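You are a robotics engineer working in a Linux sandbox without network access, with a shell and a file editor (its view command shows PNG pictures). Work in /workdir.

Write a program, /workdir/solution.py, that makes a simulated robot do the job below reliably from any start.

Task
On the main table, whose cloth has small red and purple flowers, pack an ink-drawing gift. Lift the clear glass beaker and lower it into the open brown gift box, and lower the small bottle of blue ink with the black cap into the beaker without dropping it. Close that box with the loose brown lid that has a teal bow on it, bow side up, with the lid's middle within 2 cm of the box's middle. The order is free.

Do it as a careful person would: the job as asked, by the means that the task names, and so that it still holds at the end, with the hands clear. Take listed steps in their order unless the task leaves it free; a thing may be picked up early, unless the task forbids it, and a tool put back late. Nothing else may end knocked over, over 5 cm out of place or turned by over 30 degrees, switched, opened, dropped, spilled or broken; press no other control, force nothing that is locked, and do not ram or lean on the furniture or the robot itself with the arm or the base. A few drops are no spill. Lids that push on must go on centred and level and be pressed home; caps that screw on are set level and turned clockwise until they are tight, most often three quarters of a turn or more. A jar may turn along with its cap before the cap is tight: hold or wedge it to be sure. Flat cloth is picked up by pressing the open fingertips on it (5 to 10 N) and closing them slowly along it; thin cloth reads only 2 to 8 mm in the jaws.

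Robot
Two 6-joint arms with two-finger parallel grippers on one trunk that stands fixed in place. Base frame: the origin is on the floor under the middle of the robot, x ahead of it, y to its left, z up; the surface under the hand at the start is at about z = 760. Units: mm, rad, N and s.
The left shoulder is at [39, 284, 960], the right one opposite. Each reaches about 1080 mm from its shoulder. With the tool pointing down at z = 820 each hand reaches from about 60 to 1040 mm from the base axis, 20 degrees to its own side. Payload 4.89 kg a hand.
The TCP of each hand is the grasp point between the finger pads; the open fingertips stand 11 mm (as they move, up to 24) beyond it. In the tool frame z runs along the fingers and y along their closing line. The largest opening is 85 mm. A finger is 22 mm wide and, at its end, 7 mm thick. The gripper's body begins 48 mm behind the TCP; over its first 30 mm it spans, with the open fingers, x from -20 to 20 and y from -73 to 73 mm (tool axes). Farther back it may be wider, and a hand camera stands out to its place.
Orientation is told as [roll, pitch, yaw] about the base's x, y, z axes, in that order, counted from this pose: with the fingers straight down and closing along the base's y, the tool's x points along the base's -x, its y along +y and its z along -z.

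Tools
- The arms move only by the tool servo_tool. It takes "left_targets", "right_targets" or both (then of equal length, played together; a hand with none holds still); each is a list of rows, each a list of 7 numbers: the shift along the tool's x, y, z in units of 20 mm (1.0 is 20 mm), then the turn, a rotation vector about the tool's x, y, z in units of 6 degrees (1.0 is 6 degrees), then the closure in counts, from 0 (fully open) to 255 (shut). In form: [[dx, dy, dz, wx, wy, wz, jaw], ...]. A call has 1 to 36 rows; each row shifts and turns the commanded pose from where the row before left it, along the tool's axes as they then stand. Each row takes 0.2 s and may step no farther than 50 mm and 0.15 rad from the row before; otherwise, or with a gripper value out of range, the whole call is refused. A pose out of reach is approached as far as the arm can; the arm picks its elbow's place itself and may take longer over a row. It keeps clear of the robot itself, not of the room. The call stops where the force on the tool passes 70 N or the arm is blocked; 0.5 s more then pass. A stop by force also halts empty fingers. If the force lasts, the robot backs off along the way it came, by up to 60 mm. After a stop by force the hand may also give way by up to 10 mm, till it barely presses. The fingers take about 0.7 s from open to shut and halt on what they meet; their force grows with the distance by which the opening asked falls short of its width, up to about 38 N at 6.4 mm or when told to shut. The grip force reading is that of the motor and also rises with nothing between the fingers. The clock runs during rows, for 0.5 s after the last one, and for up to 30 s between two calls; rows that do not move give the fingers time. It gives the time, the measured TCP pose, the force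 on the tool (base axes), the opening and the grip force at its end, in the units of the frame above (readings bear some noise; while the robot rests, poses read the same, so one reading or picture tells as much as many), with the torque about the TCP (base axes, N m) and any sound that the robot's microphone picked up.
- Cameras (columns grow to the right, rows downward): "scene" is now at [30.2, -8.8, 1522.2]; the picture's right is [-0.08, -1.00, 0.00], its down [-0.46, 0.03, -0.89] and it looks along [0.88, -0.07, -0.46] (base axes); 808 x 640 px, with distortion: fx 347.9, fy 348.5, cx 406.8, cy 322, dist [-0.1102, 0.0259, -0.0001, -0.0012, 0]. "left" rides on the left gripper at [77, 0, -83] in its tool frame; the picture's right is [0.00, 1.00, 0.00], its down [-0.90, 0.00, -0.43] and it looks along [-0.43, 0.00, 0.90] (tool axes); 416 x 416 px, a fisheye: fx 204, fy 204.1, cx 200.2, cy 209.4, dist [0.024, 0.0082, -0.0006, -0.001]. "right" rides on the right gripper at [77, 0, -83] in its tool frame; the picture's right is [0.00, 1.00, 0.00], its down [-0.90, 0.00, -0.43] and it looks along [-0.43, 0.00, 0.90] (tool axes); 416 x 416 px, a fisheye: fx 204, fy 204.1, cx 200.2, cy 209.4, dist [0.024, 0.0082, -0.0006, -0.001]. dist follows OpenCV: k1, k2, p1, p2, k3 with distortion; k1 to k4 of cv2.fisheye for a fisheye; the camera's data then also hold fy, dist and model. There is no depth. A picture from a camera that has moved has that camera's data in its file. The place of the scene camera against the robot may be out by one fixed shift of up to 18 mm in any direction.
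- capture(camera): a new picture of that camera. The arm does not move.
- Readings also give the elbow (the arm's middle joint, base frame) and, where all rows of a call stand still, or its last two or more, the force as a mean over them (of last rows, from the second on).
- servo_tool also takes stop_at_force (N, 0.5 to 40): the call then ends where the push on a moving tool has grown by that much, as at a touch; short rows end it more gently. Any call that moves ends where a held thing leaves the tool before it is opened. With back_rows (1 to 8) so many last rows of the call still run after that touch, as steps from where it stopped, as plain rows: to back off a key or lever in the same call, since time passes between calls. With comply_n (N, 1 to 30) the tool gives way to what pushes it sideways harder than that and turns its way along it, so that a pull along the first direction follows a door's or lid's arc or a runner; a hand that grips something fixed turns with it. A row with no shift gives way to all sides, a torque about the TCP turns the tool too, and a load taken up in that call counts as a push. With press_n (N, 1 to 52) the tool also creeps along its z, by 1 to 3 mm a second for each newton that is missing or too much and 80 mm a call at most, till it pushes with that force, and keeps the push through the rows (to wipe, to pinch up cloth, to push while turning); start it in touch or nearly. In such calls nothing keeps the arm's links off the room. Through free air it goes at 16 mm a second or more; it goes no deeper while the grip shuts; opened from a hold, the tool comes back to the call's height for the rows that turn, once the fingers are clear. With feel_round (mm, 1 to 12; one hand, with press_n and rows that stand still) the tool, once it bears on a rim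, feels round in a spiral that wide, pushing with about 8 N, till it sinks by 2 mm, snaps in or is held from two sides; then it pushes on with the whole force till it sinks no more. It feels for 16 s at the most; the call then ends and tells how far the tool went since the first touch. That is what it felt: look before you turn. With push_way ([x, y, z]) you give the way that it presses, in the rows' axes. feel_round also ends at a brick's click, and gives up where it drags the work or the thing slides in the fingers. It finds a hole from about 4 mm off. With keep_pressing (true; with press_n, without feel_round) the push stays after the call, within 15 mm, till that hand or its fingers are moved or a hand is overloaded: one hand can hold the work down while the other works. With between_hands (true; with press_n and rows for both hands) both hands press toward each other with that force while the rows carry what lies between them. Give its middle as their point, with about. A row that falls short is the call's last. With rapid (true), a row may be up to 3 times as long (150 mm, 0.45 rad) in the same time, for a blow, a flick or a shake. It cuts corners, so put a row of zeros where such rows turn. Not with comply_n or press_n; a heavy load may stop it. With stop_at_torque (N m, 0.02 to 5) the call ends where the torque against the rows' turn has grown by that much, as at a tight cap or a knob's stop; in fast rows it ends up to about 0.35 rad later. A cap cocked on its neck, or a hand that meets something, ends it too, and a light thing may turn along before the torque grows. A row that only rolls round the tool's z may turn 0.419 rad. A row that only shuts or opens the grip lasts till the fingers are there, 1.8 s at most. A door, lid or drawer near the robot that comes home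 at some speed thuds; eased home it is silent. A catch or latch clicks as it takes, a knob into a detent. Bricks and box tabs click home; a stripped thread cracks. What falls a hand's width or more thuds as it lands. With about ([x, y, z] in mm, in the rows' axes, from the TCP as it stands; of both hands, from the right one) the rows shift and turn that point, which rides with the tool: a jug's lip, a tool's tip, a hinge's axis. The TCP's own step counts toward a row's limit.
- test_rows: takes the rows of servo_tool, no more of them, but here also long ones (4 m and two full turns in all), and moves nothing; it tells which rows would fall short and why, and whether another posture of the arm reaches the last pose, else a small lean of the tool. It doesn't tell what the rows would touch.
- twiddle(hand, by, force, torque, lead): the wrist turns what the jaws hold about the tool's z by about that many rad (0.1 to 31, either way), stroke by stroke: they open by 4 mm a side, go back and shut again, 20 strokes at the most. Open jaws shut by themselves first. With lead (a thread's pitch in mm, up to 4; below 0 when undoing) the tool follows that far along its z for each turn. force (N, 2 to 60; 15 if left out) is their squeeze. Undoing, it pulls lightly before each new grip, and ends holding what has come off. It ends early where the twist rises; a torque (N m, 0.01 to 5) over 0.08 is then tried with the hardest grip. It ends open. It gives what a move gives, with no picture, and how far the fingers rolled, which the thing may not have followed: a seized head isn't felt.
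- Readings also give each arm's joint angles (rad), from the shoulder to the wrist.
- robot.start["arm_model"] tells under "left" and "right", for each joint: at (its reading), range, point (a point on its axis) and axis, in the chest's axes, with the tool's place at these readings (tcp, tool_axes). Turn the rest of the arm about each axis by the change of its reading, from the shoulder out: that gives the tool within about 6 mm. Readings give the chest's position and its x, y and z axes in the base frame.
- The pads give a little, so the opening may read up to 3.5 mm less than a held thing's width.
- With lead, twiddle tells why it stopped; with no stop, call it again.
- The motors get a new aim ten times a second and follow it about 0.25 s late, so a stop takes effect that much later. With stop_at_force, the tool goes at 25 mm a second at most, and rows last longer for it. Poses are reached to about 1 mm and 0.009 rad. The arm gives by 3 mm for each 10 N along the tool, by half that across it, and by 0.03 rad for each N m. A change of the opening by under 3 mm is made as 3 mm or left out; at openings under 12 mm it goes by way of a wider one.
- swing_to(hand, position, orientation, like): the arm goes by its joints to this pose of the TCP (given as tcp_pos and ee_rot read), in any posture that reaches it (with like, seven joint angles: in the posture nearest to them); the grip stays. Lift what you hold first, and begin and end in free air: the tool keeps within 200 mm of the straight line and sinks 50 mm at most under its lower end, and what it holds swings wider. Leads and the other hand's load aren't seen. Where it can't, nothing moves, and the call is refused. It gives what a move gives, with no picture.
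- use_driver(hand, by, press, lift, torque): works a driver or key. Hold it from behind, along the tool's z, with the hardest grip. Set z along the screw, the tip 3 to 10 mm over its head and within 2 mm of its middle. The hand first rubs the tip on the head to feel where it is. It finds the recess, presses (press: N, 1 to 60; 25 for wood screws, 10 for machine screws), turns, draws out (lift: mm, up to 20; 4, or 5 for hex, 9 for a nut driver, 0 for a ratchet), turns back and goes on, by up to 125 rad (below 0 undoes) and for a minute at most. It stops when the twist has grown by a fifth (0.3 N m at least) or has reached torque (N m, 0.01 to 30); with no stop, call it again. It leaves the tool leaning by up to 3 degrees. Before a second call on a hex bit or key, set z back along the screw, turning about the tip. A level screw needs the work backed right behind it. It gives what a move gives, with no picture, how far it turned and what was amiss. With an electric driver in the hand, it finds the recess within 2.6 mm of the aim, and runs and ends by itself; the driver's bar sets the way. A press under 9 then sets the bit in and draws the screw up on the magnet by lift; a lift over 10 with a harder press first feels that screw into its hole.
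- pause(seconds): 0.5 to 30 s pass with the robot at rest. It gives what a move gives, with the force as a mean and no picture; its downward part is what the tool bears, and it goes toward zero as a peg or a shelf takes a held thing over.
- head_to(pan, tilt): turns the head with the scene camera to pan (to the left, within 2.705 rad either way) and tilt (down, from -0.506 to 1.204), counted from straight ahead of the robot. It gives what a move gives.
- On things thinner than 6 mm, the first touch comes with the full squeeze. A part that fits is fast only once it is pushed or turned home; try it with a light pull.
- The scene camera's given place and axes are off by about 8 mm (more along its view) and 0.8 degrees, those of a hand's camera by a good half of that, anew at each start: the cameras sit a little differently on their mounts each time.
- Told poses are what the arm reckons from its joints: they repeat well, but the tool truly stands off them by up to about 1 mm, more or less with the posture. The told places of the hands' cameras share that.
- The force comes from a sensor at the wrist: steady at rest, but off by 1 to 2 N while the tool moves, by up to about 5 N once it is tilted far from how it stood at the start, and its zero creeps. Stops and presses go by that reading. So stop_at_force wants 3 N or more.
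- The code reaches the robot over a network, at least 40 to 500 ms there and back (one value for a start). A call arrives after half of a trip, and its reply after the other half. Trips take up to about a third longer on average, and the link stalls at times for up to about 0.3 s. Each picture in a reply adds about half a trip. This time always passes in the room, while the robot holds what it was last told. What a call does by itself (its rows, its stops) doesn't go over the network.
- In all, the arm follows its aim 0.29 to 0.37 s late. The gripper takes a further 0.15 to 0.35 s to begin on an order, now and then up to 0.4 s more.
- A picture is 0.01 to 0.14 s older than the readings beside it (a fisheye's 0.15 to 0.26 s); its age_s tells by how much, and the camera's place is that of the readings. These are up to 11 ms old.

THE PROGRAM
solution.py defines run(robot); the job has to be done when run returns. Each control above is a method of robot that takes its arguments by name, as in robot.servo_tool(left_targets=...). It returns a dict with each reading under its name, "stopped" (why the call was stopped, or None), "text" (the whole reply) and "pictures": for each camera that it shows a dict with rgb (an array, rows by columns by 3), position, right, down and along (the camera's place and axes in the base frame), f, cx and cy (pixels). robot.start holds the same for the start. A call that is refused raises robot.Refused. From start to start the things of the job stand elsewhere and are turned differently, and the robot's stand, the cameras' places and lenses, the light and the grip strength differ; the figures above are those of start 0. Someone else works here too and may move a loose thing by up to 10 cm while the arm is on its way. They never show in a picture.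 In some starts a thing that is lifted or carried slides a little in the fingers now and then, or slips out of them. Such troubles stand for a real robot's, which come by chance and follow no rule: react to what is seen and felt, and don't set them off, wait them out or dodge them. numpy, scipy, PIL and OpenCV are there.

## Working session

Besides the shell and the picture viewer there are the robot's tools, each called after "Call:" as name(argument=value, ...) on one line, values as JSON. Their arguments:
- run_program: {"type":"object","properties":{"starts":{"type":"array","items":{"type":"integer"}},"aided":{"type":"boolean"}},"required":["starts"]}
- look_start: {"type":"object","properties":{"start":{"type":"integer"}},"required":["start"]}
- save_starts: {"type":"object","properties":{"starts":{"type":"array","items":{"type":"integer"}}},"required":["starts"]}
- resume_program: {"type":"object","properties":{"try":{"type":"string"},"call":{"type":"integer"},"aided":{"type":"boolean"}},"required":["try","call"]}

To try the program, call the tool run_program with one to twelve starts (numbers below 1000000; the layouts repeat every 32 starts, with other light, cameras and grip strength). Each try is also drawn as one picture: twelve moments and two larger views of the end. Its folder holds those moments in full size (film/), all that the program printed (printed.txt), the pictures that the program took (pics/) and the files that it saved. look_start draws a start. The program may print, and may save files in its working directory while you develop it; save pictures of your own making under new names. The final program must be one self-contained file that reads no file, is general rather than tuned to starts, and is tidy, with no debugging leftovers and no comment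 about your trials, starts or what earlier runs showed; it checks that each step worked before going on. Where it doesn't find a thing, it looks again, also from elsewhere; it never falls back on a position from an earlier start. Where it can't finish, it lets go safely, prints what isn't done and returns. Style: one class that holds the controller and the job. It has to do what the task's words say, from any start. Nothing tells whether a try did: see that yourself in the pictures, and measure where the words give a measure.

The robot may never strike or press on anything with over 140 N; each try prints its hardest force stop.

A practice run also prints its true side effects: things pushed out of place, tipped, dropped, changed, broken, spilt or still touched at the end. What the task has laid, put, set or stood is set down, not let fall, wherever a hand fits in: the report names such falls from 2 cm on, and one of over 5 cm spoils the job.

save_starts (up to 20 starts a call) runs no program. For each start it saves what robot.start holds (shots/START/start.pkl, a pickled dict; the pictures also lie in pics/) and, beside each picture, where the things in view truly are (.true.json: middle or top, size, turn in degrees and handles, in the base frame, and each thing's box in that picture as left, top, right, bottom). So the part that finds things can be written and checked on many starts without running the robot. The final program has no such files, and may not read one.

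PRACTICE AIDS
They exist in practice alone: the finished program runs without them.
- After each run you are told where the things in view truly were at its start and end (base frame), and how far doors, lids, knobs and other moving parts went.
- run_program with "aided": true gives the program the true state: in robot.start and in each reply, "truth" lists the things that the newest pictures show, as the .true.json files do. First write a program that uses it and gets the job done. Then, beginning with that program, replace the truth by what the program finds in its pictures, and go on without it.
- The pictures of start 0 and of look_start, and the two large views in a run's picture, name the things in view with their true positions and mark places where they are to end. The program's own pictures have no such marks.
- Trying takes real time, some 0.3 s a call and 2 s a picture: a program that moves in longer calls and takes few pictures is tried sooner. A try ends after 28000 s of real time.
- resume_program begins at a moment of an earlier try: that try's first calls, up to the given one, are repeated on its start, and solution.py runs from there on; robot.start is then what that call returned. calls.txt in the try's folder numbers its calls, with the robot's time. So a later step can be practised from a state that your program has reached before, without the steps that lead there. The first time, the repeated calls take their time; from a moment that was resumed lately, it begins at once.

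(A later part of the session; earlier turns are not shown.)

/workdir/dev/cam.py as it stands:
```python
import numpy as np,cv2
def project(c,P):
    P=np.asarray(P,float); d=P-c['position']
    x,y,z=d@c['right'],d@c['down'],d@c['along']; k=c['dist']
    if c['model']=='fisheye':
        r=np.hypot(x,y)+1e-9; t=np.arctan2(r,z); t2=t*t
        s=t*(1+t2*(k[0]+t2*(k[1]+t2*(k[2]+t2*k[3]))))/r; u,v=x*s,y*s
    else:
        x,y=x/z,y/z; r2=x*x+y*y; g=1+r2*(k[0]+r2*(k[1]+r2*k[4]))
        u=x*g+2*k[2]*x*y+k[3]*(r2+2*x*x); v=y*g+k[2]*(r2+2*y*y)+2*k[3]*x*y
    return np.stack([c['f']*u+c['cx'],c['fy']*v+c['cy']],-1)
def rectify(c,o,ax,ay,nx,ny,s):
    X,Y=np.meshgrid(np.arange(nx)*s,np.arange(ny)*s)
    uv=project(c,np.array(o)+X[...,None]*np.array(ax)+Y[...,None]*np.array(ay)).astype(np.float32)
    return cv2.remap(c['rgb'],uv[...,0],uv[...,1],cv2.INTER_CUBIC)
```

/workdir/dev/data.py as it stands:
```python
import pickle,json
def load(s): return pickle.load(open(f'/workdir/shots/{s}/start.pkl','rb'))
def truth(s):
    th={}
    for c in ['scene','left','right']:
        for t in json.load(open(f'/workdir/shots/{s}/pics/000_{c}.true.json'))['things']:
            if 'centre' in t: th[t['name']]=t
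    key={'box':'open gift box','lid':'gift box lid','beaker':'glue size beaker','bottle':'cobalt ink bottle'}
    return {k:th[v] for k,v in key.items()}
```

View /workdir/view/a.png

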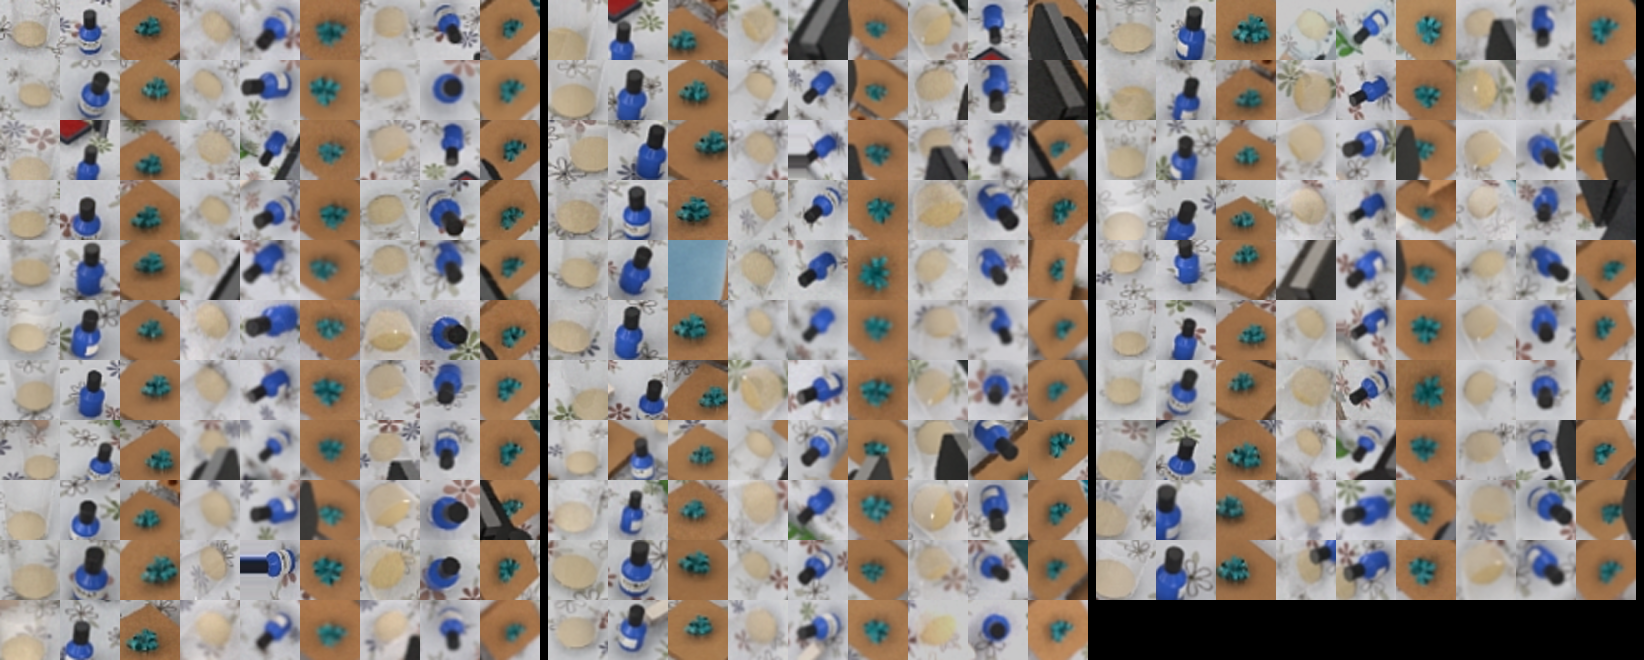

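```bash
cd /workdir; python3 -c "
import sys; sys.path.insert(0,'dev')
from data import *; import numpy as np,cv2
r=[]
for s in (14,15,10,22):
    p=load(s)['pictures']; r.append(np.vstack([cv2.resize(p['scene']['rgb'][160:,100:700],(416,333)),p['right' if s!=22 else 'left']['rgb']]))
cv2.imwrite('view/a.png',np.hstack(r)[:,:,::-1])"
```

```text
(no output)
```

View /workdir/view/a.png

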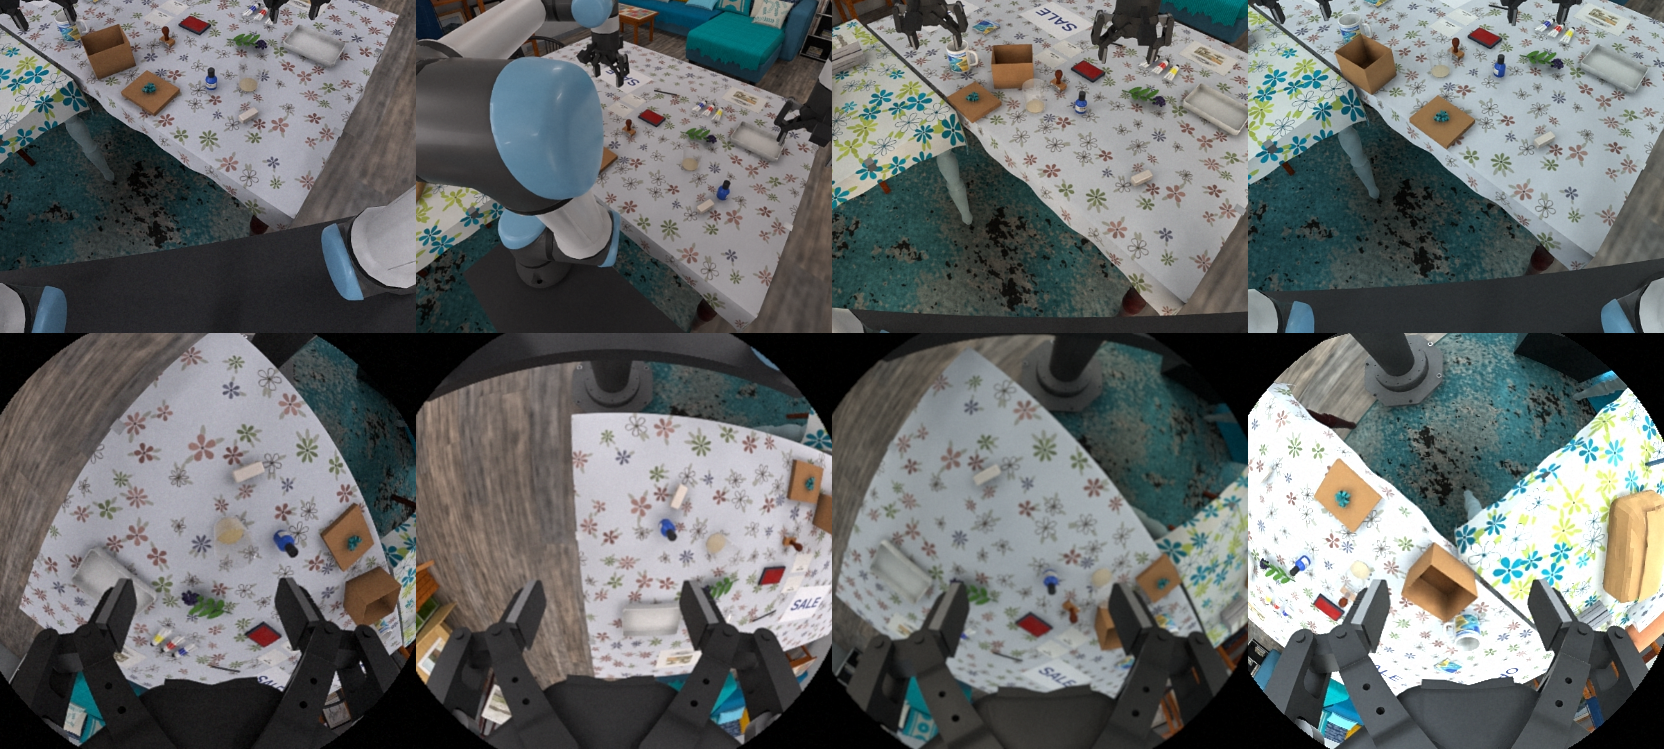

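```bash
cd /workdir; cat > dev/t6.py <<'E'
import sys; sys.path.insert(0,'/workdir/dev')
from cam import *; import pickle
from scipy.spatial.transform import Rotation as Rot
def fix(c,x):
    C=np.array([c['right'],c['down'],c['along']]).T; c=dict(c); c['position']=c['position']+C@x[:3]
    c['right'],c['down'],c['along']=(C@Rot.from_rotvec(np.radians(x[3:6])).as_matrix()).T; return c
L=pickle.load(open('runs/006_start1/log.pkl','rb'))
x=np.array([0.59,2.92,-1.26,0.21,-0.3,0.38])
out=[]
def grid(im):
    im=im.copy(); im[::40,::4]=(255,0,0); im[::4,::40]=(255,0,0); return im
out.append(grid(rectify(fix(L[9][2],x),[785,-205-50,860],[0,1,0],[0,0,-1],400,440,.25)))
out.append(grid(rectify(fix(L[0][2],x),[407,-206-50,860],[0,1,0],[0,0,-1],400,440,.25)))
L4=pickle.load(open('runs/004_start1/log.pkl','rb'))
out.append(grid(rectify(fix(L4[0][2]['pictures']['right'],x),[783-50,-211-50,764],[0,1,0],[1,0,0],400,440,.25)))
out.append(grid(rectify(fix(L4[1][2]['pictures']['right'],x),[842-50,-212-50,850],[0,1,0],[1,0,0],400,440,.25)))
cv2.imwrite('view/a.png',np.hstack(out)[:,:,::-1])
E
python3 dev/t6.py
```

```text
(no output)
```

View /workdir/view/a.png

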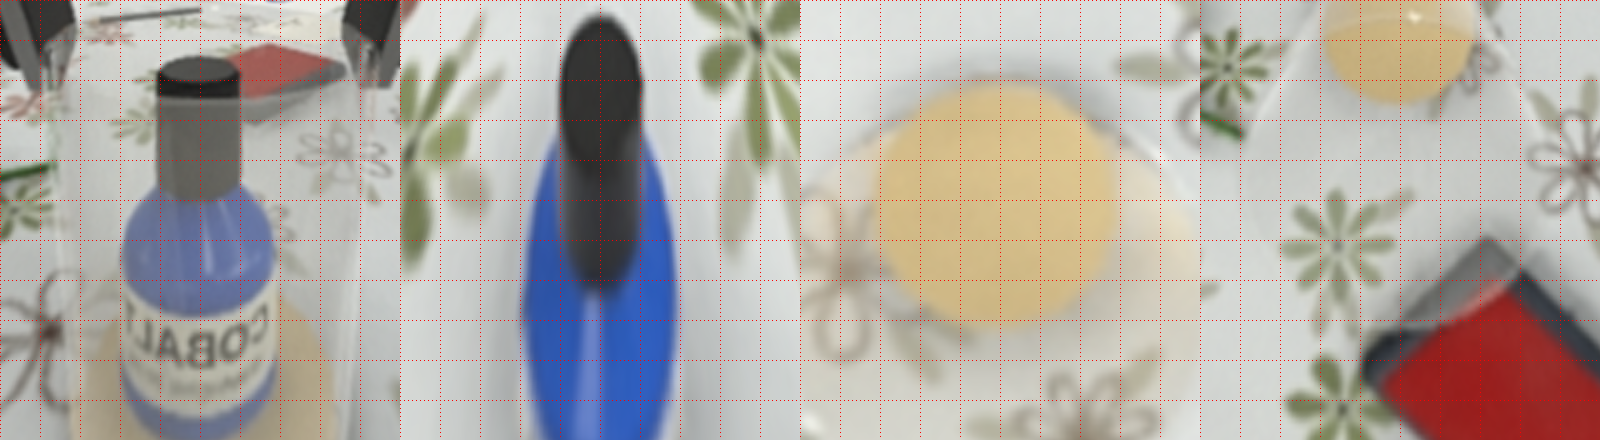

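```bash
cd /workdir; cat > dev/main.py <<'E'
"""Packs an ink-drawing gift: bottle into the beaker, beaker into the box, lid onto the box.

Lengths are in mm and angles in degrees, in the base frame; joint angles are in rad. The pose of a
thing is [x, y, z, roll, pitch, yaw] of the middle of its underside. Boxes stand up to the end of
the arm's reach, so the hand leans outward as far as it has to. The bottle is held by its cap, the
beaker by its wall (which leaves the fingers room in the box) and the lid by its bow.
"""
import cv2
import numpy as np
from scipy.optimize import least_squares
from scipy.spatial.transform import Rotation

UP = np.array([0.0, 0.0, 1.0])
TOOL_DOWN = np.diag([-1.0, 1.0, -1.0])
SIDE = {"left": 1.0, "right": -1.0}

# The arm and the hand.
BASE_X, BASE_Y = 60.0, 420.0
UPPER_ARM, FOREARM, WRIST_ASIDE, WRIST_OUT, TOOL_LENGTH = 425.0, 392.0, 134.0, 100.0, 242.0
CAMERA_IN_TOOL = np.array([77.0, 0.0, -83.0])
CAMERA_AXES = np.array([[0.0, 1.0, 0.0], [-0.902, 0.0, -0.431], [-0.431, 0.0, 0.902]]).T
OPEN = 85.0

# The table and the things on it.
TABLE = 760.0
BOX, BOX_WALL = np.array([140.0, 115.0, 108.0]), 2.0
LID, LID_SKIRT, BOW_HEIGHT = np.array([146.0, 121.0, 18.0]), 16.0, 15.0
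BEAKER_HEIGHT, BEAKER_RIM, BEAKER_FOOT, BEAKER_FLOOR, DISC_RADIUS = 90.0, 40.0, 33.0, 4.0, 30.5
BOTTLE_HEIGHT, BOTTLE_RADIUS, CAP_RADIUS, CAP_FOOT = 78.0, 18.5, 10.5, 52.0
BOX_TOP = TABLE + BOX[2]
CRUISE = BOX_TOP + 60.0

# Per thing: opening on the way down, least and greatest opening when held, opening to let go.
GRIP = {"bottle": (50.0, 17.0, 26.0, 29.0), "beaker": (18.0, 2.0, 10.0, 15.0), "lid": (66.0, 24.0, 44.0, 56.0)}

# The part of the table plane that is searched, as a grid.
CELL = 5.0
GRID = np.stack(np.meshgrid(np.arange(200.0, 1300.0, CELL), np.arange(-750.0, 1150.0, CELL), indexing="ij"), -1)


def turn(axes, degrees):
    return Rotation.from_euler(axes, degrees, degrees=True).as_matrix()


def attitude(yaw, lean=0.0, roll=0.0):
    """Tool axes for a hand that points down, then leans about its closing line and rolls across it."""
    return turn("xyz", [roll, lean, yaw]) @ TOOL_DOWN if not roll else \
        turn("z", yaw) @ turn("x", roll) @ turn("y", lean) @ TOOL_DOWN


def wrap(angle, period=360.0):
    return (angle + period / 2) % period - period / 2


def bearing(vector):
    return np.degrees(np.arctan2(vector[1], vector[0]))


def ramp(value, low, high):
    return np.clip((value - low) / (high - low), 0.0, 1.0)


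def ring(radius, z, count=36):
    angle = np.arange(count) * 2 * np.pi / count
    return np.c_[radius * np.cos(angle), radius * np.sin(angle), np.full(count, z)]


def cuboid(size):
    return np.array([[x, y, z] for x in (-0.5, 0.5) for y in (-0.5, 0.5) for z in (0, 1)]) * size


def placed(points, pose):
    return points @ turn("xyz", pose[3:]).T + pose[:3]


def standing(xy, z=TABLE, yaw=0.0):
    return np.array([xy[0], xy[1], z, 0.0, 0.0, yaw])


def apart(a, b):
    return float(np.hypot(a[0] - b[0], a[1] - b[1]))


# Per thing: the convex part whose outline is fitted, its colour, and the colour whose step marks its edge.
OUTLINE = {
    "box": (cuboid(BOX), "brown", "warmth"),
    "lid": (cuboid(LID), "brown", "warmth"),
    "beaker": (ring(DISC_RADIUS, BEAKER_FLOOR), "beige", "yellowness"),
    "bottle": (np.r_[ring(CAP_RADIUS, CAP_FOOT), ring(CAP_RADIUS, BOTTLE_HEIGHT)], "black", "darkness"),
}


class GiftPacker:
    """The controller and the job. A step that fails raises RuntimeError and is then tried afresh."""

    def __init__(self, robot):
        self.robot = robot
        self.state = dict(robot.start)
        self.opening = {hand: OPEN for hand in SIDE}
        self.mount = {camera: np.zeros(6) for camera in ("scene", *SIDE)}
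        self.cloth_marks = {hand: [] for hand in SIDE}
        self.parked = set()
        self.things = {}
        self.overview = [self.develop(camera, picture) for camera, picture in robot.start["pictures"].items()]

    # ------------------------------------------------------------------ kinematics

    def pose(self, hand):
        axes = Rotation.from_euler("xyz", self.state[hand + "_ee_rot"]).as_matrix() @ TOOL_DOWN
        return np.array(self.state[hand + "_tcp_pos"], float), axes

    def gap(self, hand):
        return self.state[hand + "_finger_gap"]

    def base(self, hand):
        return np.array(self.state["chest position"]) + [BASE_X, SIDE[hand] * BASE_Y, 0.0]

    def solve(self, hand, position, axes):
        """The elbow-up posture for a tool pose: reach to spare, the arm's heading, the last joint, the wrist."""
        side, base, along = SIDE[hand], self.base(hand), axes[:, 2]
        centre = position - TOOL_LENGTH * along - base
        heading = np.arctan2(centre[1], centre[0]) + side * np.arcsin(
            WRIST_ASIDE / max(np.hypot(centre[0], centre[1]), WRIST_ASIDE))
        ahead = np.array([np.cos(heading), np.sin(heading), 0.0])
        across = np.array([-ahead[1], ahead[0], 0.0])
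        out = (along @ ahead) * UP - along[2] * ahead
        out /= np.linalg.norm(out)
        knuckle = centre - WRIST_OUT * out
        return {
            "spare": UPPER_ARM + FOREARM - np.hypot(knuckle @ ahead, knuckle[2]),
            "heading": np.degrees(heading),
            "spin": np.degrees(np.arctan2(-axes[:, 1] @ out, -axes[:, 0] @ out)),
            "wrist": base + np.array([centre, knuckle, knuckle + side * WRIST_ASIDE * across]),
        }

    def strain(self, hand, position, axes, rise=0.0):
        """A cost for standing at a pose and rising straight from it; infinite where the arm cannot."""
        cost = 0.0
        for height in {0.0, rise}:
            arm = self.solve(hand, position + height * UP, axes)
            if not 4.0 < arm["spare"] < 600.0 or abs(arm["spin"]) > 169.0:
                return np.inf
            cost = max(cost, 14.0 * ramp(arm["spare"], 22.0, 4.0) + 3.0 * ramp(abs(arm["spin"]), 155.0, 169.0))
        return cost

    @staticmethod
    def fingertip(gap):
        """How far the fingertips stand beyond the TCP; they swing forward as they shut."""
        return np.sqrt(57.5 ** 2 - (gap / 2 - 5.7) ** 2) - 33.0

    def hand_parts(self, gap):
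        """The hand as convex point sets in tool axes: the fingers' pieces first, the body last."""
        tip, pad = self.fingertip(gap), gap / 2
        pieces = (
            [(11, pad, tip), (11, pad + 7.5, tip), (11, pad + 12, tip - 8), (11, pad + 15, tip - 22), (11, pad, tip - 22)],
            [(11, pad, tip - 22), (11, pad + 15, tip - 22), (13.5, pad + 29, tip - 41), (13.5, pad + 33, tip - 51),
             (12, 68, -64 - 0.28 * gap), (20, 10, -70), (20, pad + 1, tip - 42), (20, pad + 12, tip - 40)],
        )
        parts = []
        for piece in pieces:
            corners = np.array(piece, float)
            edge = np.linspace(corners, np.roll(corners, -1, 0), 3, endpoint=False).reshape(-1, 3)
            parts += [np.r_[edge * [1, side, 1], edge * [-1, side, 1]] for side in (-1, 1)]
        housings = [(x, y, z) for y in (-20, 0, 20) for x, z in
                    ((-32, -70), (-53, -70), (-56, -127), (55, -85), (80, -72), (97, -108))]
        return parts + [np.r_[ring(38, -85, 12), ring(38, -140, 12), housings]]

    def box_clearance(self, points):
        """Distance of points from the box's walls, with all that lies below them; negative beside the box."""
        box = self.things["box"]
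        local = (points - box[:3]) @ turn("z", box[5])
        beyond = np.abs(local[..., :2]) - (BOX[:2] - BOX_WALL) / 2
        signed = np.linalg.norm(np.maximum(beyond, 0), axis=-1) + np.minimum(beyond.max(-1), 0)
        above = np.maximum(local[..., 2] - BOX[2], 0)
        return np.hypot(np.maximum(np.abs(signed) - BOX_WALL / 2, 0), above), signed > 0, above > 0

    def crowding(self, hand, position, axes, gap, but):
        """A cost for how near the hand and the wrist come to the known things, but for those named."""
        points = np.concatenate(self.hand_parts(gap)) @ axes.T + position
        radii = np.r_[np.zeros(len(points)), np.full(3, 60.0)]
        points = np.r_[points, self.solve(hand, position, axes)["wrist"]]
        room = np.inf
        if "box" not in but and "box" in self.things:
            distance, outside, above = self.box_clearance(points)
            room = (np.where(outside | above, distance, -distance) - radii).min()
        for name, radius, height in (("beaker", BEAKER_RIM, BEAKER_HEIGHT), ("bottle", BOTTLE_RADIUS, BOTTLE_HEIGHT)):
            if name not in but and name in self.things:
                offset = points - self.things[name][:3]
                distance = np.hypot(np.maximum(np.hypot(offset[:, 0], offset[:, 1]) - radius, 0),
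                                    np.maximum(offset[:, 2] - height, 0))
                room = min(room, (distance - radii).min())
        return np.inf if room < 5.0 else 25.0 * ramp(room, 30.0, 5.0)

    # ------------------------------------------------------------------ motion

    def follow(self, hand, poses, **options):
        """Servo through tool poses, one a row. Returns why the arm stopped early, or None."""
        jaw = 255.0 * (1.0 - self.opening[hand] / OPEN)
        for first in range(0, len(poses), 36):
            position, axes = self.pose(hand)
            rows = []
            for goal, goal_axes in poses[first:first + 36]:
                shift = axes.T @ (goal - position) / 20.0
                twist = Rotation.from_matrix(axes.T @ goal_axes).as_rotvec(degrees=True) / 6.0
                rows.append([float(value) for value in (*shift, *twist, jaw)])
                position, axes = goal, goal_axes
            reply = self.robot.servo_tool(**{hand + "_targets": rows}, **options)
            self.state.update(reply)
            if reply["stopped"]:
                return reply["stopped"]
        return None

    @staticmethod
    def line(start, goal, step):
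        """Poses from start to goal, at most step mm and 7 degrees apart."""
        twist = Rotation.from_matrix(start[1].T @ goal[1]).as_rotvec()
        count = int(max(np.linalg.norm(goal[0] - start[0]) / step, np.linalg.norm(twist) / 0.12)) + 1
        return [(start[0] + (goal[0] - start[0]) * part, start[1] @ Rotation.from_rotvec(twist * part).as_matrix())
                for part in np.arange(1, count + 1) / count]

    def within_reach(self, hand, position, axes):
        """The position, drawn in toward the arm's base until the arm reaches it."""
        inward = (self.base(hand) - position) * [1, 1, 0]
        inward /= np.linalg.norm(inward)
        for _ in range(150):
            if self.solve(hand, position, axes)["spare"] > 3.0:
                break
            position = position + 3.0 * inward
        return position

    def arc(self, hand, start, goal, step):
        """Poses round the arm's base from start to goal. The lean turns with the hand, so a load stays upright."""
        base, ends = self.base(hand), []
        for position, axes in (start, goal):
            offset, arm, yaw = position - base, self.solve(hand, position, axes), bearing(-axes[:, 0])
            lean = Rotation.from_matrix(turn("z", -yaw) @ axes @ TOOL_DOWN).as_rotvec()
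            unwound = arm["heading"] + arm["spin"]
            ends.append(np.array([np.hypot(offset[0], offset[1]), np.radians(bearing(offset)), position[2],
                                  unwound + wrap(yaw - unwound), *lean]))
        change = ends[1] - ends[0]
        length = np.linalg.norm([change[0], change[1] * max(ends[0][0], ends[1][0]), change[2]])
        angle = np.hypot(np.radians(change[3]), np.linalg.norm(change[4:]))
        count = int(max(length / step, angle / 0.125)) + 1
        speeds = np.r_[0.5, np.ones(count - 1), 0.5]
        poses = [start]
        for part in np.cumsum(speeds) / speeds.sum():
            radius, round_base, z, yaw, *lean = ends[0] + change * part
            axes = turn("z", yaw) @ Rotation.from_rotvec(lean).as_matrix() @ TOOL_DOWN
            position = np.array([base[0] + radius * np.cos(round_base), base[1] + radius * np.sin(round_base), z])
            position = self.within_reach(hand, position, axes)
            poses += self.line(poses[-1], (position, axes), 48.0) if np.linalg.norm(position - poses[-1][0]) > 48.0 \
                else [(position, axes)]
        return poses[1:]

    def move(self, hand, position, axes, step=20.0):
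        """A straight move through free air."""
        stopped = self.follow(hand, self.line(self.pose(hand), (position, axes), step) + [(position, axes)])
        if stopped:
            raise RuntimeError(stopped)

    def travel(self, hand, position, axes, height=CRUISE, step=40.0):
        """Rise to the height, go across and come down at the pose."""
        self.parked.discard(hand)
        here, here_axes = self.pose(hand)
        poses = []
        if apart(here, position) > 12.0 or np.trace(here_axes.T @ axes) < 2.98:
            start, goal = [(self.within_reach(hand, np.r_[p[:2], max(p[2], height)], a), a)
                           for p, a in ((here, here_axes), (position, axes))]
            if here[2] < height - 1.0:
                poses += self.line((here, here_axes), start, 0.7 * step) + [start]
            poses += self.arc(hand, start, goal, step)
        poses += self.line(poses[-1] if poses else (here, here_axes), (position, axes), 0.6 * step)
        stopped = self.follow(hand, poses + [(position, axes)])
        if stopped:
            raise RuntimeError(stopped)
        if self.off_course(hand, position, axes):
            self.move(hand, position, axes)
        if self.off_course(hand, position, axes):
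            raise RuntimeError("the %s arm did not reach its pose" % hand)

    def off_course(self, hand, position, axes):
        here, here_axes = self.pose(hand)
        return np.linalg.norm(here - position) > 3.0 or Rotation.from_matrix(here_axes.T @ axes).magnitude() > 0.02

    def feel_down(self, hand, position, axes, beyond=0.0, force=4.0):
        """Go gently to the pose, and so much lower, until something is touched. Returns whether it was."""
        near = (position + 5.0 * UP, axes) if beyond else (position, axes)
        poses = self.line(self.pose(hand), near, 4.5)
        if beyond:
            poses += self.line(near, (position - beyond * UP, axes), 2.0)
        stopped = self.follow(hand, poses, stop_at_force=force)
        if stopped and "force on the tool" not in stopped:
            raise RuntimeError(stopped)
        return bool(stopped)

    def grip(self, hand, opening):
        self.opening[hand] = opening
        self.follow(hand, [self.pose(hand)])

    def park(self, hand):
        if hand not in self.parked:
            self.travel(hand, np.array([390.0, SIDE[hand] * 570.0, TABLE + 360.0]), self.upright(hand))
            self.parked.add(hand)

    def upright(self, hand):
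        """The hand pointing straight down, turned against the arm much as it is now."""
        return attitude(SIDE[hand] * 45.0 + np.clip(self.solve(hand, *self.pose(hand))["spin"], -150.0, 150.0))

    def use(self, hand):
        """Make room for a hand to work."""
        self.park("left" if hand == "right" else "right")

    def nearest_hand(self, *places):
        return min(SIDE, key=lambda hand: max(apart(self.base(hand), place) for place in places))

    # ------------------------------------------------------------------ pictures

    def shoot(self, camera):
        return self.develop(camera, self.robot.capture(camera=camera)["pictures"][camera])

    def develop(self, camera, picture):
        """A picture with its camera's data, maps of the things' colours against the cloth, and the hand masked."""
        view = dict(picture, camera=camera, axes=np.array([picture[key] for key in ("right", "down", "along")]).T)
        rgb = cv2.GaussianBlur(picture["rgb"].astype(np.float32), (0, 0), 0.7) + 1.0
        pale = rgb[rgb.min(2) > 0.75 * rgb.max(2)]
        light = pale.sum(1)
        rgb /= np.median(pale[light > 0.82 * np.percentile(light, 96)], 0)
        red, green, blue = rgb.transpose(2, 0, 1)
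        top, least = rgb.max(2), rgb.min(2)
        warm, hue = (red - blue) / red, (green - blue) / np.maximum(red - blue, 0.01)
        view.update(
            top=top, warmth=red - blue, yellowness=1.5 * (green - blue), darkness=-blue,
            cloth=ramp(least, 0.55, 0.65) * ramp(least / top, 0.8, 0.88),
            brown=ramp(warm, 0.3, 0.42) * ramp(hue, 0.17, 0.27) * ramp(hue, 0.68, 0.58) * ramp(red, 0.05, 0.09),
            beige=ramp(warm, 0.04, 0.12) * ramp(warm, 0.54, 0.46) * ramp(green, 0.55, 0.68)
            * ramp(hue, 0.42, 0.56) * ramp(hue, 1.1, 0.92),
            teal=ramp((np.minimum(green, blue) - red) / top, 0.1, 0.3) * ramp(np.abs(green - blue) / top, 0.35, 0.2),
            blue=ramp((blue - green) / top, 0.22, 0.36) * ramp((green - red) / top, -0.02, 0.06) * ramp(blue, 0.2, 0.35),
            black=ramp(top, 0.52, 0.36) * ramp(top - least, 0.24, 0.12),
        )
        view["clear"] = np.ones(top.shape, np.float32)
        if camera in SIDE:
            position, axes = self.pose(camera)
            hidden = (picture["rgb"].max(2) < 12).astype(np.uint8)
            for part in self.hand_parts(self.gap(camera))[:-1] + [cuboid([40.0, 80.0, 30.0]) - 88.0 * UP]:
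                pixels = self.project(view, part @ axes.T + position)
                cv2.fillConvexPoly(hidden, cv2.convexHull(pixels.round().astype(np.int32)), 1)
            view["clear"] -= cv2.dilate(hidden, np.ones((7, 7), np.uint8))
        return view

    def camera(self, view, mount=None):
        """Where a picture's camera truly stood, and its axes."""
        mount = self.mount[view["camera"]] if mount is None else mount
        return view["position"] + view["axes"] @ mount[:3], view["axes"] @ turn("xyz", mount[3:])

    def project(self, view, points):
        origin, axes = self.camera(view)
        x, y, z = np.moveaxis((points - origin) @ axes, -1, 0)
        k = view["dist"]
        if view["model"] == "fisheye":
            off_axis = np.hypot(x, y) + 1e-9
            angle = np.minimum(np.arctan2(off_axis, z), 1.6)
            gain = angle * np.polyval([k[3], k[2], k[1], k[0], 1.0], angle ** 2) / off_axis
            u, v = x * gain, y * gain
        else:
            x, y = np.clip(x / np.maximum(z, 1.0), -3, 3), np.clip(y / np.maximum(z, 1.0), -3, 3)
            square = x * x + y * y
            gain = np.polyval([k[4], k[1], k[0], 1.0], square)
            u = x * gain + 2 * k[2] * x * y + k[3] * (square + 2 * x * x)
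            v = y * gain + k[2] * (square + 2 * y * y) + 2 * k[3] * x * y
        return np.stack([view["f"] * u + view["cx"], view["fy"] * v + view["cy"]], -1)

    @staticmethod
    def sample(image, pixels):
        table = pixels.reshape(-1, pixels.shape[-2], 2).astype(np.float32)
        return cv2.remap(np.asarray(image, np.float32), table, None, cv2.INTER_LINEAR).reshape(pixels.shape[:-1])

    def on_plane(self, view, image, z, grid=GRID):
        """An image laid out on a level plane."""
        return self.sample(image, self.project(view, np.dstack([grid, np.full(grid.shape[:2], z)])))

    def share(self, view, colour, points):
        """How much of a colour the unhidden ones of these points show."""
        pixels = self.project(view, points)
        clear = self.sample(view["clear"], pixels)
        return float(self.sample(view[colour], pixels) @ clear / (clear.sum() + 1e-6))

    # ------------------------------------------------------------------ camera mounts

    def note_cloth(self, view):
        """Keep the cloth's printed marks in a hand camera's picture, to calibrate that camera by."""
        origin, axes = self.camera(view)
        corner = origin[:2] + 60.0 * axes[:2, 2] - 220.0
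        grid = corner + np.dstack(np.meshgrid(np.arange(440.0), np.arange(440.0)))
        cloth = cv2.blur(self.on_plane(view, view["cloth"], TABLE, grid), (41, 41))
        clear = cv2.blur(self.on_plane(view, view["clear"], TABLE, grid), (21, 21))
        grey = np.clip(self.on_plane(view, -200.0 * view["darkness"], TABLE, grid), 0, 255).astype(np.uint8)
        marks, looks = cv2.SIFT_create(contrastThreshold=0.02).detectAndCompute(
            grey, ((cloth > 0.45) & (clear > 0.98)).astype(np.uint8))
        if len(marks) > 10:
            points = np.c_[corner + np.array([mark.pt for mark in marks]), np.full(len(marks), TABLE)]
            self.cloth_marks[view["camera"]].append({
                "position": view["position"], "axes": view["axes"], "rays": (points - origin) @ axes, "looks": looks})

    def calibrate(self, hand):
        """Find how the hand's camera sits on its mount: its pictures must agree on where the marks lie."""
        shots = self.cloth_marks[hand]

        def ground(shot, mount, chosen=slice(None)):
            origin, axes = self.camera(shot, mount)
            rays = shot["rays"][chosen] @ axes.T
            offsets = rays * ((TABLE - origin[2]) / rays[:, 2:])
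            return (origin + offsets)[:, :2], np.linalg.norm(offsets, axis=1)

        pairs = []
        for count, one in enumerate(shots):
            for other in shots[:count]:
                spread = ground(one, self.mount[hand])[0][:, None] - ground(other, self.mount[hand])[0]
                near = (np.linalg.norm(spread, axis=2) < 25.0).astype(np.uint8)
                found = sorted(cv2.BFMatcher().match(one["looks"], other["looks"], near), key=lambda m: m.distance)
                found = np.array([(m.queryIdx, m.trainIdx) for m in found[:120] if m.distance < 180.0])
                if len(found) > 10:
                    pairs.append((one, found[:, 0], other, found[:, 1]))

        def misfit(mount):
            errors = [mount / [4.0, 4.0, 4.0, 0.5, 0.5, 0.5]]
            for one, its_marks, other, their_marks in pairs:
                (a, a_range), (b, b_range) = ground(one, mount, its_marks), ground(other, mount, their_marks)
                errors.append(((a - b) * 500.0 / (a_range + b_range)[:, None]).ravel())
            return np.concatenate(errors)

        for loss in ("soft_l1", "cauchy"):
            self.mount[hand] = least_squares(misfit, self.mount[hand], loss=loss, f_scale=0.6).x

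    def ready(self, hand, place):
        """Before a hand's first work, calibrate its camera on pictures from several sides and heights."""
        self.use(hand)
        if self.cloth_marks[hand]:
            return
        offset = (place[:3] - self.base(hand)) * [1, 1, 0]
        spot = self.base(hand) * [1, 1, 0] + offset * min(1.0, 800.0 / np.linalg.norm(offset)) + TABLE * UP
        views = [self.look(hand, spot, height, spin) for height, spin in ((360.0, -70.0), (255.0, 30.0), (290.0, 140.0))]
        for view in views:
            self.note_cloth(view)
        self.calibrate(hand)

    # ------------------------------------------------------------------ finding things

    def likelihood(self, view, name):
        """A map over the grid of how much a picture looks like the thing standing there."""
        def mean(colour, height, radius, hole=-1.0):
            steps = np.arange(-int(radius / CELL), int(radius / CELL) + 1) * CELL
            distance = np.hypot(steps[:, None], steps)
            kernel = ((distance <= radius) & (distance > hole)).astype(np.float32)
            return cv2.filter2D(self.on_plane(view, view[colour] * view["clear"], TABLE + height), -1, kernel / kernel.sum())

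        if name == "beaker":
            return mean("beige", BEAKER_FLOOR, 26) - 1.5 * mean("beige", BEAKER_FLOOR, 55, 42)
        if name == "bottle":
            return mean("blue", 40, 20) * (1.0 + mean("black", 66, 10)) - 2.0 * mean("blue", 40, 100, 75)
        bow = np.minimum(1.0, 1.5 * mean("teal", LID[2] + 8, 14))
        if name == "lid":
            return bow * mean("brown", LID[2], 55, 32) ** 2
        body = np.minimum(mean("brown", 10, 52), mean("brown", BOX[2] - 5, 52))
        return body ** 3 - mean("brown", 55, 165, 135) - 10.0 * mean("teal", 55, 45)

    def candidates(self, name, views, count=3):
        """The likeliest places for a thing, from pictures that need not agree exactly."""
        maps = [np.maximum(self.likelihood(view, name), 0).astype(np.float32) for view in views]
        total = sum(cv2.dilate(one, np.ones((7, 7), np.uint8)) + 0.3 * one for one in maps)
        places = []
        while len(places) < count and total.max() > 0.25:
            places.append(GRID[np.unravel_index(total.argmax(), total.shape)])
            total[np.linalg.norm(GRID - places[-1], axis=2) < 90.0] = 0
        return places

    def outline(self, view, shape, pose, count=160):
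        """Points round a convex shape's silhouette, in its own axes, and their outward normals in the picture."""
        rays = placed(shape, pose) - self.camera(view)[0]
        facing = Rotation.align_vectors([UP], [rays.mean(0)])[0].apply(rays)
        loop = shape[cv2.convexHull((facing[:, :2] / facing[:, 2:]).astype(np.float32), returnPoints=False)[:, 0]]
        loop = np.r_[loop, loop[:1]]
        way = np.r_[0, np.cumsum(np.linalg.norm(np.diff(loop, axis=0), axis=1))]
        stations = (np.arange(count) + 0.5) * way[-1] / count
        points, onward = [np.array([np.interp(stations + step, way, column) for column in loop.T]).T for step in (0, 0.1)]
        pixels = self.project(view, placed(points, pose))
        normals = (self.project(view, placed(onward, pose)) - pixels)[:, ::-1] * [1, -1]
        normals /= np.linalg.norm(normals, axis=1, keepdims=True) + 1e-9
        return points, normals * np.sign(((pixels - pixels.mean(0)) * normals).sum())

    def search(self, view, name, guess, span):
        """The level pose near the guess whose silhouette best parts the thing's colour from the rest."""
        shape, colour, _ = OUTLINE[name]
        steps = np.arange(-span, span + 1, 2.0 if name == "bottle" else 4.0)
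        shifts = np.array([(x, y, 0.0) for x in steps for y in steps])
        best = (-np.inf, guess)
        for yaw in np.arange(0.0, 180.0, 5.0) if colour == "brown" else [0.0]:
            pose = np.r_[guess[:5], yaw]
            points, normals = self.outline(view, shape, pose, 60)
            pixels = self.project(view, placed(points, pose) + shifts[:, None])
            inner, outer = [self.sample(view[colour], pixels + reach * normals) for reach in (-3.5, 3.5)]
            scores = ((inner - outer) * self.sample(view["clear"], pixels)).mean(1)
            if scores.max() > best[0]:
                best = (scores.max(), pose + np.r_[shifts[scores.argmax()], 0, 0, 0])
        return best[1]

    def fit(self, view, name, guess, freedom, reaches=(6.0, 3.0, 2.0)):
        """Fit a thing's silhouette to the picture's edges, letting each pose value stray by about its freedom.

        Returns the pose and the share of the unhidden silhouette that found its edge.
        """
        shape, colour, edge = OUTLINE[name]
        freedom = np.array(freedom, float)
        pose, free, support = guess.copy(), freedom > 0, 0.0
        for reach in reaches:
            points, normals = self.outline(view, shape, pose)
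            pixels = self.project(view, placed(points, pose))
            offsets = np.arange(-reach, reach + 0.1, 0.25)
            probes = pixels[:, None] + offsets[:, None] * normals[:, None]

            def across(image, shift):
                return self.sample(view[image], probes + shift * normals[:, None])

            step = across(edge, -1.25) - across(edge, 1.25)
            valid = (across(colour, -2.5) > 0.4) & (across("clear", 1.0) > 0.9)
            peak = np.where(valid, step, 0).argmax(1)
            strength = np.where(valid, step, 0).max(1)
            weights = np.maximum(step - 0.7 * strength[:, None], 0) * (np.abs(offsets - offsets[peak, None]) < 2.0)
            found = (strength > 0.04) & (peak > 0) & (peak < len(offsets) - 1)
            if found.sum() < 20:
                return guess, 0.0
            edges = pixels + normals * (weights @ offsets / (weights.sum(1) + 1e-9))[:, None]

            def misfit(values):
                pose[free] = values
                errors = ((self.project(view, placed(points, pose)) - edges) * normals).sum(1)
                return np.r_[errors[found], (values - guess[free]) / freedom[free]]

            result = least_squares(misfit, pose[free], loss="cauchy", f_scale=0.6 if reach < 5 else 1.5)
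            pose[free] = result.x
            unhidden = max(self.sample(view["clear"], pixels).sum(), 0.4 * len(points))
            support = (np.abs(result.fun[:found.sum()]) < 1.0).sum() / unhidden
        return pose, support

    def measure(self, view, name, near, radius=140.0, z=TABLE):
        """The pose of a thing that stands near a place in a hand camera's picture, or None."""
        score = self.likelihood(view, name) * (np.linalg.norm(GRID - near[:2], axis=2) < radius)
        for centre in (GRID[np.unravel_index(score.argmax(), score.shape)] if score.max() > 0.1 else None, near):
            if centre is not None:
                guess = self.search(view, name, standing(centre, z), 32.0 if name == "box" else 20.0)
                pose, support = self.fit(view, name, guess, [20, 20, 0, 0, 0, 20 * (name in ("box", "lid"))])
                if support > 0.5 and self.plausible(view, name, pose):
                    return pose
        return None

    def plausible(self, view, name, pose):
        """Whether the rest of the thing shows where its fitted outline says."""
        def share(colour, radius, height):
            return self.share(view, colour, placed(ring(radius, height), pose))

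        if name == "bottle":
            return share("blue", 15, 44) > 0.3 and share("blue", 15, 44) + share("black", 15, 44) > 0.75
        if name == "beaker":
            return share("beige", 26, BEAKER_FLOOR) > 0.45 and share("beige", 42, BEAKER_FLOOR) < 0.9
        bow = share("teal", 10, LID[2] + 8)
        if name == "lid":
            return bow > 0.35 and share("brown", 45, LID[2]) > 0.7
        return share("teal", 10, BOX[2] + 10) < 0.2 and bow < 0.2 and share("brown", 52, BOX[2]) > 0.55

    def look(self, hand, target, height, spin=None):
        """Take a picture from as nearly straight above a point as the arm allows."""
        here, here_axes = self.pose(hand)
        outward = (target - self.base(hand)) * [1, 1, 0]
        outward /= np.linalg.norm(outward)
        spin = self.solve(hand, here, here_axes)["spin"] if spin is None else spin
        best = (np.inf,)
        for turned in (spin, *np.arange(-160.0, 161.0, 20.0)):
            for lean in (0.0, 12.0, 24.0, 36.0):
                axes = attitude(bearing(outward) + SIDE[hand] * 9.0 + turned, lean)
                for short in (0.0, 25.0, 50.0, 80.0, 120.0, 170.0, 240.0):
                    lens = target + height * UP - short * outward
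                    position = lens - axes @ CAMERA_IN_TOOL
                    _, below, ahead = (target - lens) @ axes @ CAMERA_AXES
                    dip = np.degrees(np.arctan2(below, ahead))
                    cost = 0.12 * abs(turned - spin) + 0.3 * lean + 0.4 * short + max(dip + 10, 0) + 2 * max(-32 - dip, 0)
                    if cost < best[0] and position[2] > BOX_TOP + 45.0:
                        best = min(best, (cost + self.strain(hand, position, axes), position, axes), key=lambda o: o[0])
        if best[0] == np.inf:
            raise RuntimeError("no view of %s" % target[:2].round())
        self.opening[hand] = OPEN
        self.travel(hand, best[1], best[2])
        return self.shoot(hand)

    def inspect(self, hand, name, near):
        """Measure a thing from above, following it until it lies under the camera. Returns None if it isn't there."""
        self.ready(hand, near)
        for _ in range(3):
            view = self.look(hand, np.r_[near[:2], BOX_TOP if name == "box" else TABLE], 200.0 if name == "box" else 255.0)
            pose = self.measure(view, name, near)
            if pose is None:
                return None
            self.things[name], self.latest = pose, view
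            if apart(pose, near) < 35.0:
                break
            near = pose
        return pose

    def survey(self, round_number):
        """Fresh pictures of the whole table: from the head at first, then also from both hands."""
        for hand in SIDE:
            self.park(hand)
        self.overview = []
        for pan in (-0.3, 0.45):
            self.state.update(self.robot.head_to(pan=pan, tilt=0.75))
            self.overview.append(self.shoot("scene"))
        for hand in SIDE if round_number else ():
            self.use(hand)
            for x, y in ((600.0, 50.0), (850.0, 250.0), (620.0, 650.0 if hand == "left" else 400.0)):
                self.overview.append(self.look(hand, np.array([x, SIDE[hand] * y, TABLE]), 430.0, 140.0))

    def find(self, name, hand=None):
        """Find a thing and measure it closely: where it was last, then wherever the overview suggests it."""
        for round_number in range(3):
            if round_number:
                self.survey(round_number - 1)
            known = [self.things[name]] if name in self.things and not round_number else []
            places = known + [standing(place) for place in self.candidates(name, self.overview)
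                              if not known or apart(place, known[0]) > 60.0]
            for place in places:
                near_enough = hand and apart(place, self.base(hand)) < 1150.0
                if self.inspect(hand if near_enough else self.nearest_hand(place), name, place) is not None:
                    return self.things[name]
        self.things.pop(name, None)
        raise RuntimeError("the %s was not found" % name)
E
cat > dev/t7.py <<'E'
import sys,time; sys.path.insert(0,'/workdir/dev')
from main import *; from data import *
np.set_printoptions(suppress=True,precision=2,linewidth=170)
class R: pass
for s in map(int,sys.argv[1:]) if len(sys.argv)>1 else range(32):
    R.start=load(s);T=truth(s); t=time.time(); g=GiftPacker(R); out=f'{s:2d}'
    for n in T:
        maps=[np.maximum(g.likelihood(v,n),0).astype(np.float32) for v in g.overview]
        tot=sum(cv2.dilate(m,np.ones((7,7),np.uint8))+.3*m for m in maps)
        d=np.linalg.norm(GRID-T[n]['centre'][:2],axis=2)
        c=g.candidates(n,g.overview)
        far=np.where(d>100,tot,0); w=GRID[np.unravel_index(far.argmax(),far.shape)]
        out+=f" | {n} e{apart(c[0],T[n]['centre']) if c else -1:3.0f} {tot[d<40].max():.1f}/{far.max():.1f}"+(f"@{w[0]:.0f},{w[1]:.0f}" if far.max()>.5*tot[d<40].max() else '')
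    print(out)
E
python3 dev/t7.py
```

```text
 0 | box e 17 2.3/1.4@860,875 | lid e  2 3.9/0.2 | beaker e  3 3.9/1.7 | bottle e  6 4.9/0.5
 1 | box e 25 2.8/1.4@830,865 | lid e  5 3.9/0.2 | beaker e  9 3.9/2.0@995,-505 | bottle e  8 4.3/0.5
 2 | box e 32 2.2/1.6@655,820 | lid e 14 3.0/0.1 | beaker e 16 3.6/1.1 | bottle e 36 3.7/0.7
 3 | box e  7 2.3/1.6@805,895 | lid e  4 3.6/0.1 | beaker e  3 3.4/1.4 | bottle e 13 4.1/0.3
 4 | box e 14 2.2/1.9@665,810 | lid e  3 3.2/0.2 | beaker e  8 3.7/1.5 | bottle e 12 5.5/0.2
 5 | box e754 0.7/1.3@900,820 | lid e  5 3.0/0.2 | beaker e  4 3.7/1.4 | bottle e 13 4.7/0.9
 6 | box e  9 2.5/1.5@825,820 | lid e  4 3.9/0.1 | beaker e  5 3.9/2.0@980,-500 | bottle e  8 5.7/0.7
 7 | box e 27 3.1/1.6@615,845 | lid e  4 3.6/0.5 | beaker e 18 2.9/2.1@975,-420 | bottle e 20 3.9/0.7
 8 | box e  6 2.2/1.7@680,815 | lid e 17 1.7/0.2 | beaker e  9 3.7/1.3 | bottle e 16 3.7/0.6
 9 | box e 26 2.6/0.8 | lid e  8 3.9/0.1 | beaker e  8 3.7/1.7 | bottle e  9 3.8/0.8
10 | box e 15 2.2/1.9@640,770 | lid e  6 3.5/0.3 | beaker e 13 3.2/1.7@610,405 | bottle e 15 4.0/0.9
11 | box e 27 2.3/1.7@685,860 | lid e 25 2.1/0.5 | beaker e  9 3.7/1.1 | bottle e 36 3.3/0.8
12 | box e  8 2.5/1.5@890,915 | lid e  4 1.9/0.5 | beaker e  6 3.9/1.6 | bottle e 11 5.8/0.2
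13 | box e 14 2.4/0.8 | lid e  9 1.7/0.2 | beaker e 10 3.5/2.0@1055,-490 | bottle e 10 5.5/0.8
14 | box e 11 3.6/0.9 | lid e 10 3.9/0.2 | beaker e  7 3.8/1.4 | bottle e  7 5.4/0.8
15 | box e 14 1.2/0.1 | lid e  1 2.6/0.1 | beaker e  5 3.9/1.6 | bottle e  5 5.3/0.9
16 | box e 21 3.5/1.7@695,855 | lid e  8 3.9/0.2 | beaker e  8 3.8/1.6 | bottle e 13 5.6/0.6
17 | box e 22 2.3/1.1 | lid e 13 3.6/0.2 | beaker e  9 3.5/1.4 | bottle e 13 4.0/0.2
18 | box e 13 2.4/1.7@715,830 | lid e 17 2.7/0.1 | beaker e 12 3.7/2.2@1045,-415 | bottle e 17 4.9/0.4
19 | box e 30 2.2/1.4@710,770 | lid e  3 3.9/0.2 | beaker e  3 3.8/1.8 | bottle e  9 5.7/0.8
20 | box e  2 3.5/1.6 | lid e  7 3.8/0.9 | beaker e  6 3.8/2.1@990,-425 | bottle e  5 4.7/0.8
21 | box e 10 2.5/1.6@625,780 | lid e  4 3.9/0.2 | beaker e  4 3.8/2.2@995,-490 | bottle e  1 4.6/0.6
22 | box e 13 3.2/1.1 | lid e  5 3.9/0.4 | beaker e 12 3.5/1.2 | bottle e 11 5.3/1.4
23 | box e 17 2.6/1.5@780,890 | lid e 11 3.2/0.3 | beaker e 11 3.5/2.1@985,-420 | bottle e 13 4.7/1.0
24 | box e 18 2.3/1.9@700,770 | lid e 14 1.5/0.2 | beaker e  6 3.8/1.2 | bottle e 13 4.2/0.3
25 | box e 31 2.6/1.6@650,835 | lid e 16 1.9/0.5 | beaker e 11 3.7/2.2@1010,-450 | bottle e 23 4.9/0.5
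26 | box e  5 1.4/0.9@695,780 | lid e 19 2.6/0.1 | beaker e 21 2.2/1.5@690,395 | bottle e  5 5.4/0.5
27 | box e 17 3.7/1.6 | lid e 13 3.9/0.3 | beaker e 10 3.8/1.8 | bottle e 19 5.0/0.5
28 | box e 22 1.3/0.2 | lid e  5 3.8/0.2 | beaker e  4 3.9/1.9 | bottle e  4 4.7/0.7
29 | box e  6 3.5/1.7 | lid e  9 3.8/0.3 | beaker e 10 3.7/1.7 | bottle e 25 3.9/0.5
30 | box e 13 2.5/1.5@860,890 | lid e 14 1.7/0.2 | beaker e 14 3.6/1.7 | bottle e  9 4.8/0.3
31 | box e 12 2.4/1.8@650,785 | lid e  8 3.8/0.3 | beaker e  6 3.7/1.9@990,-500 | bottle e 11 5.2/0.8
```

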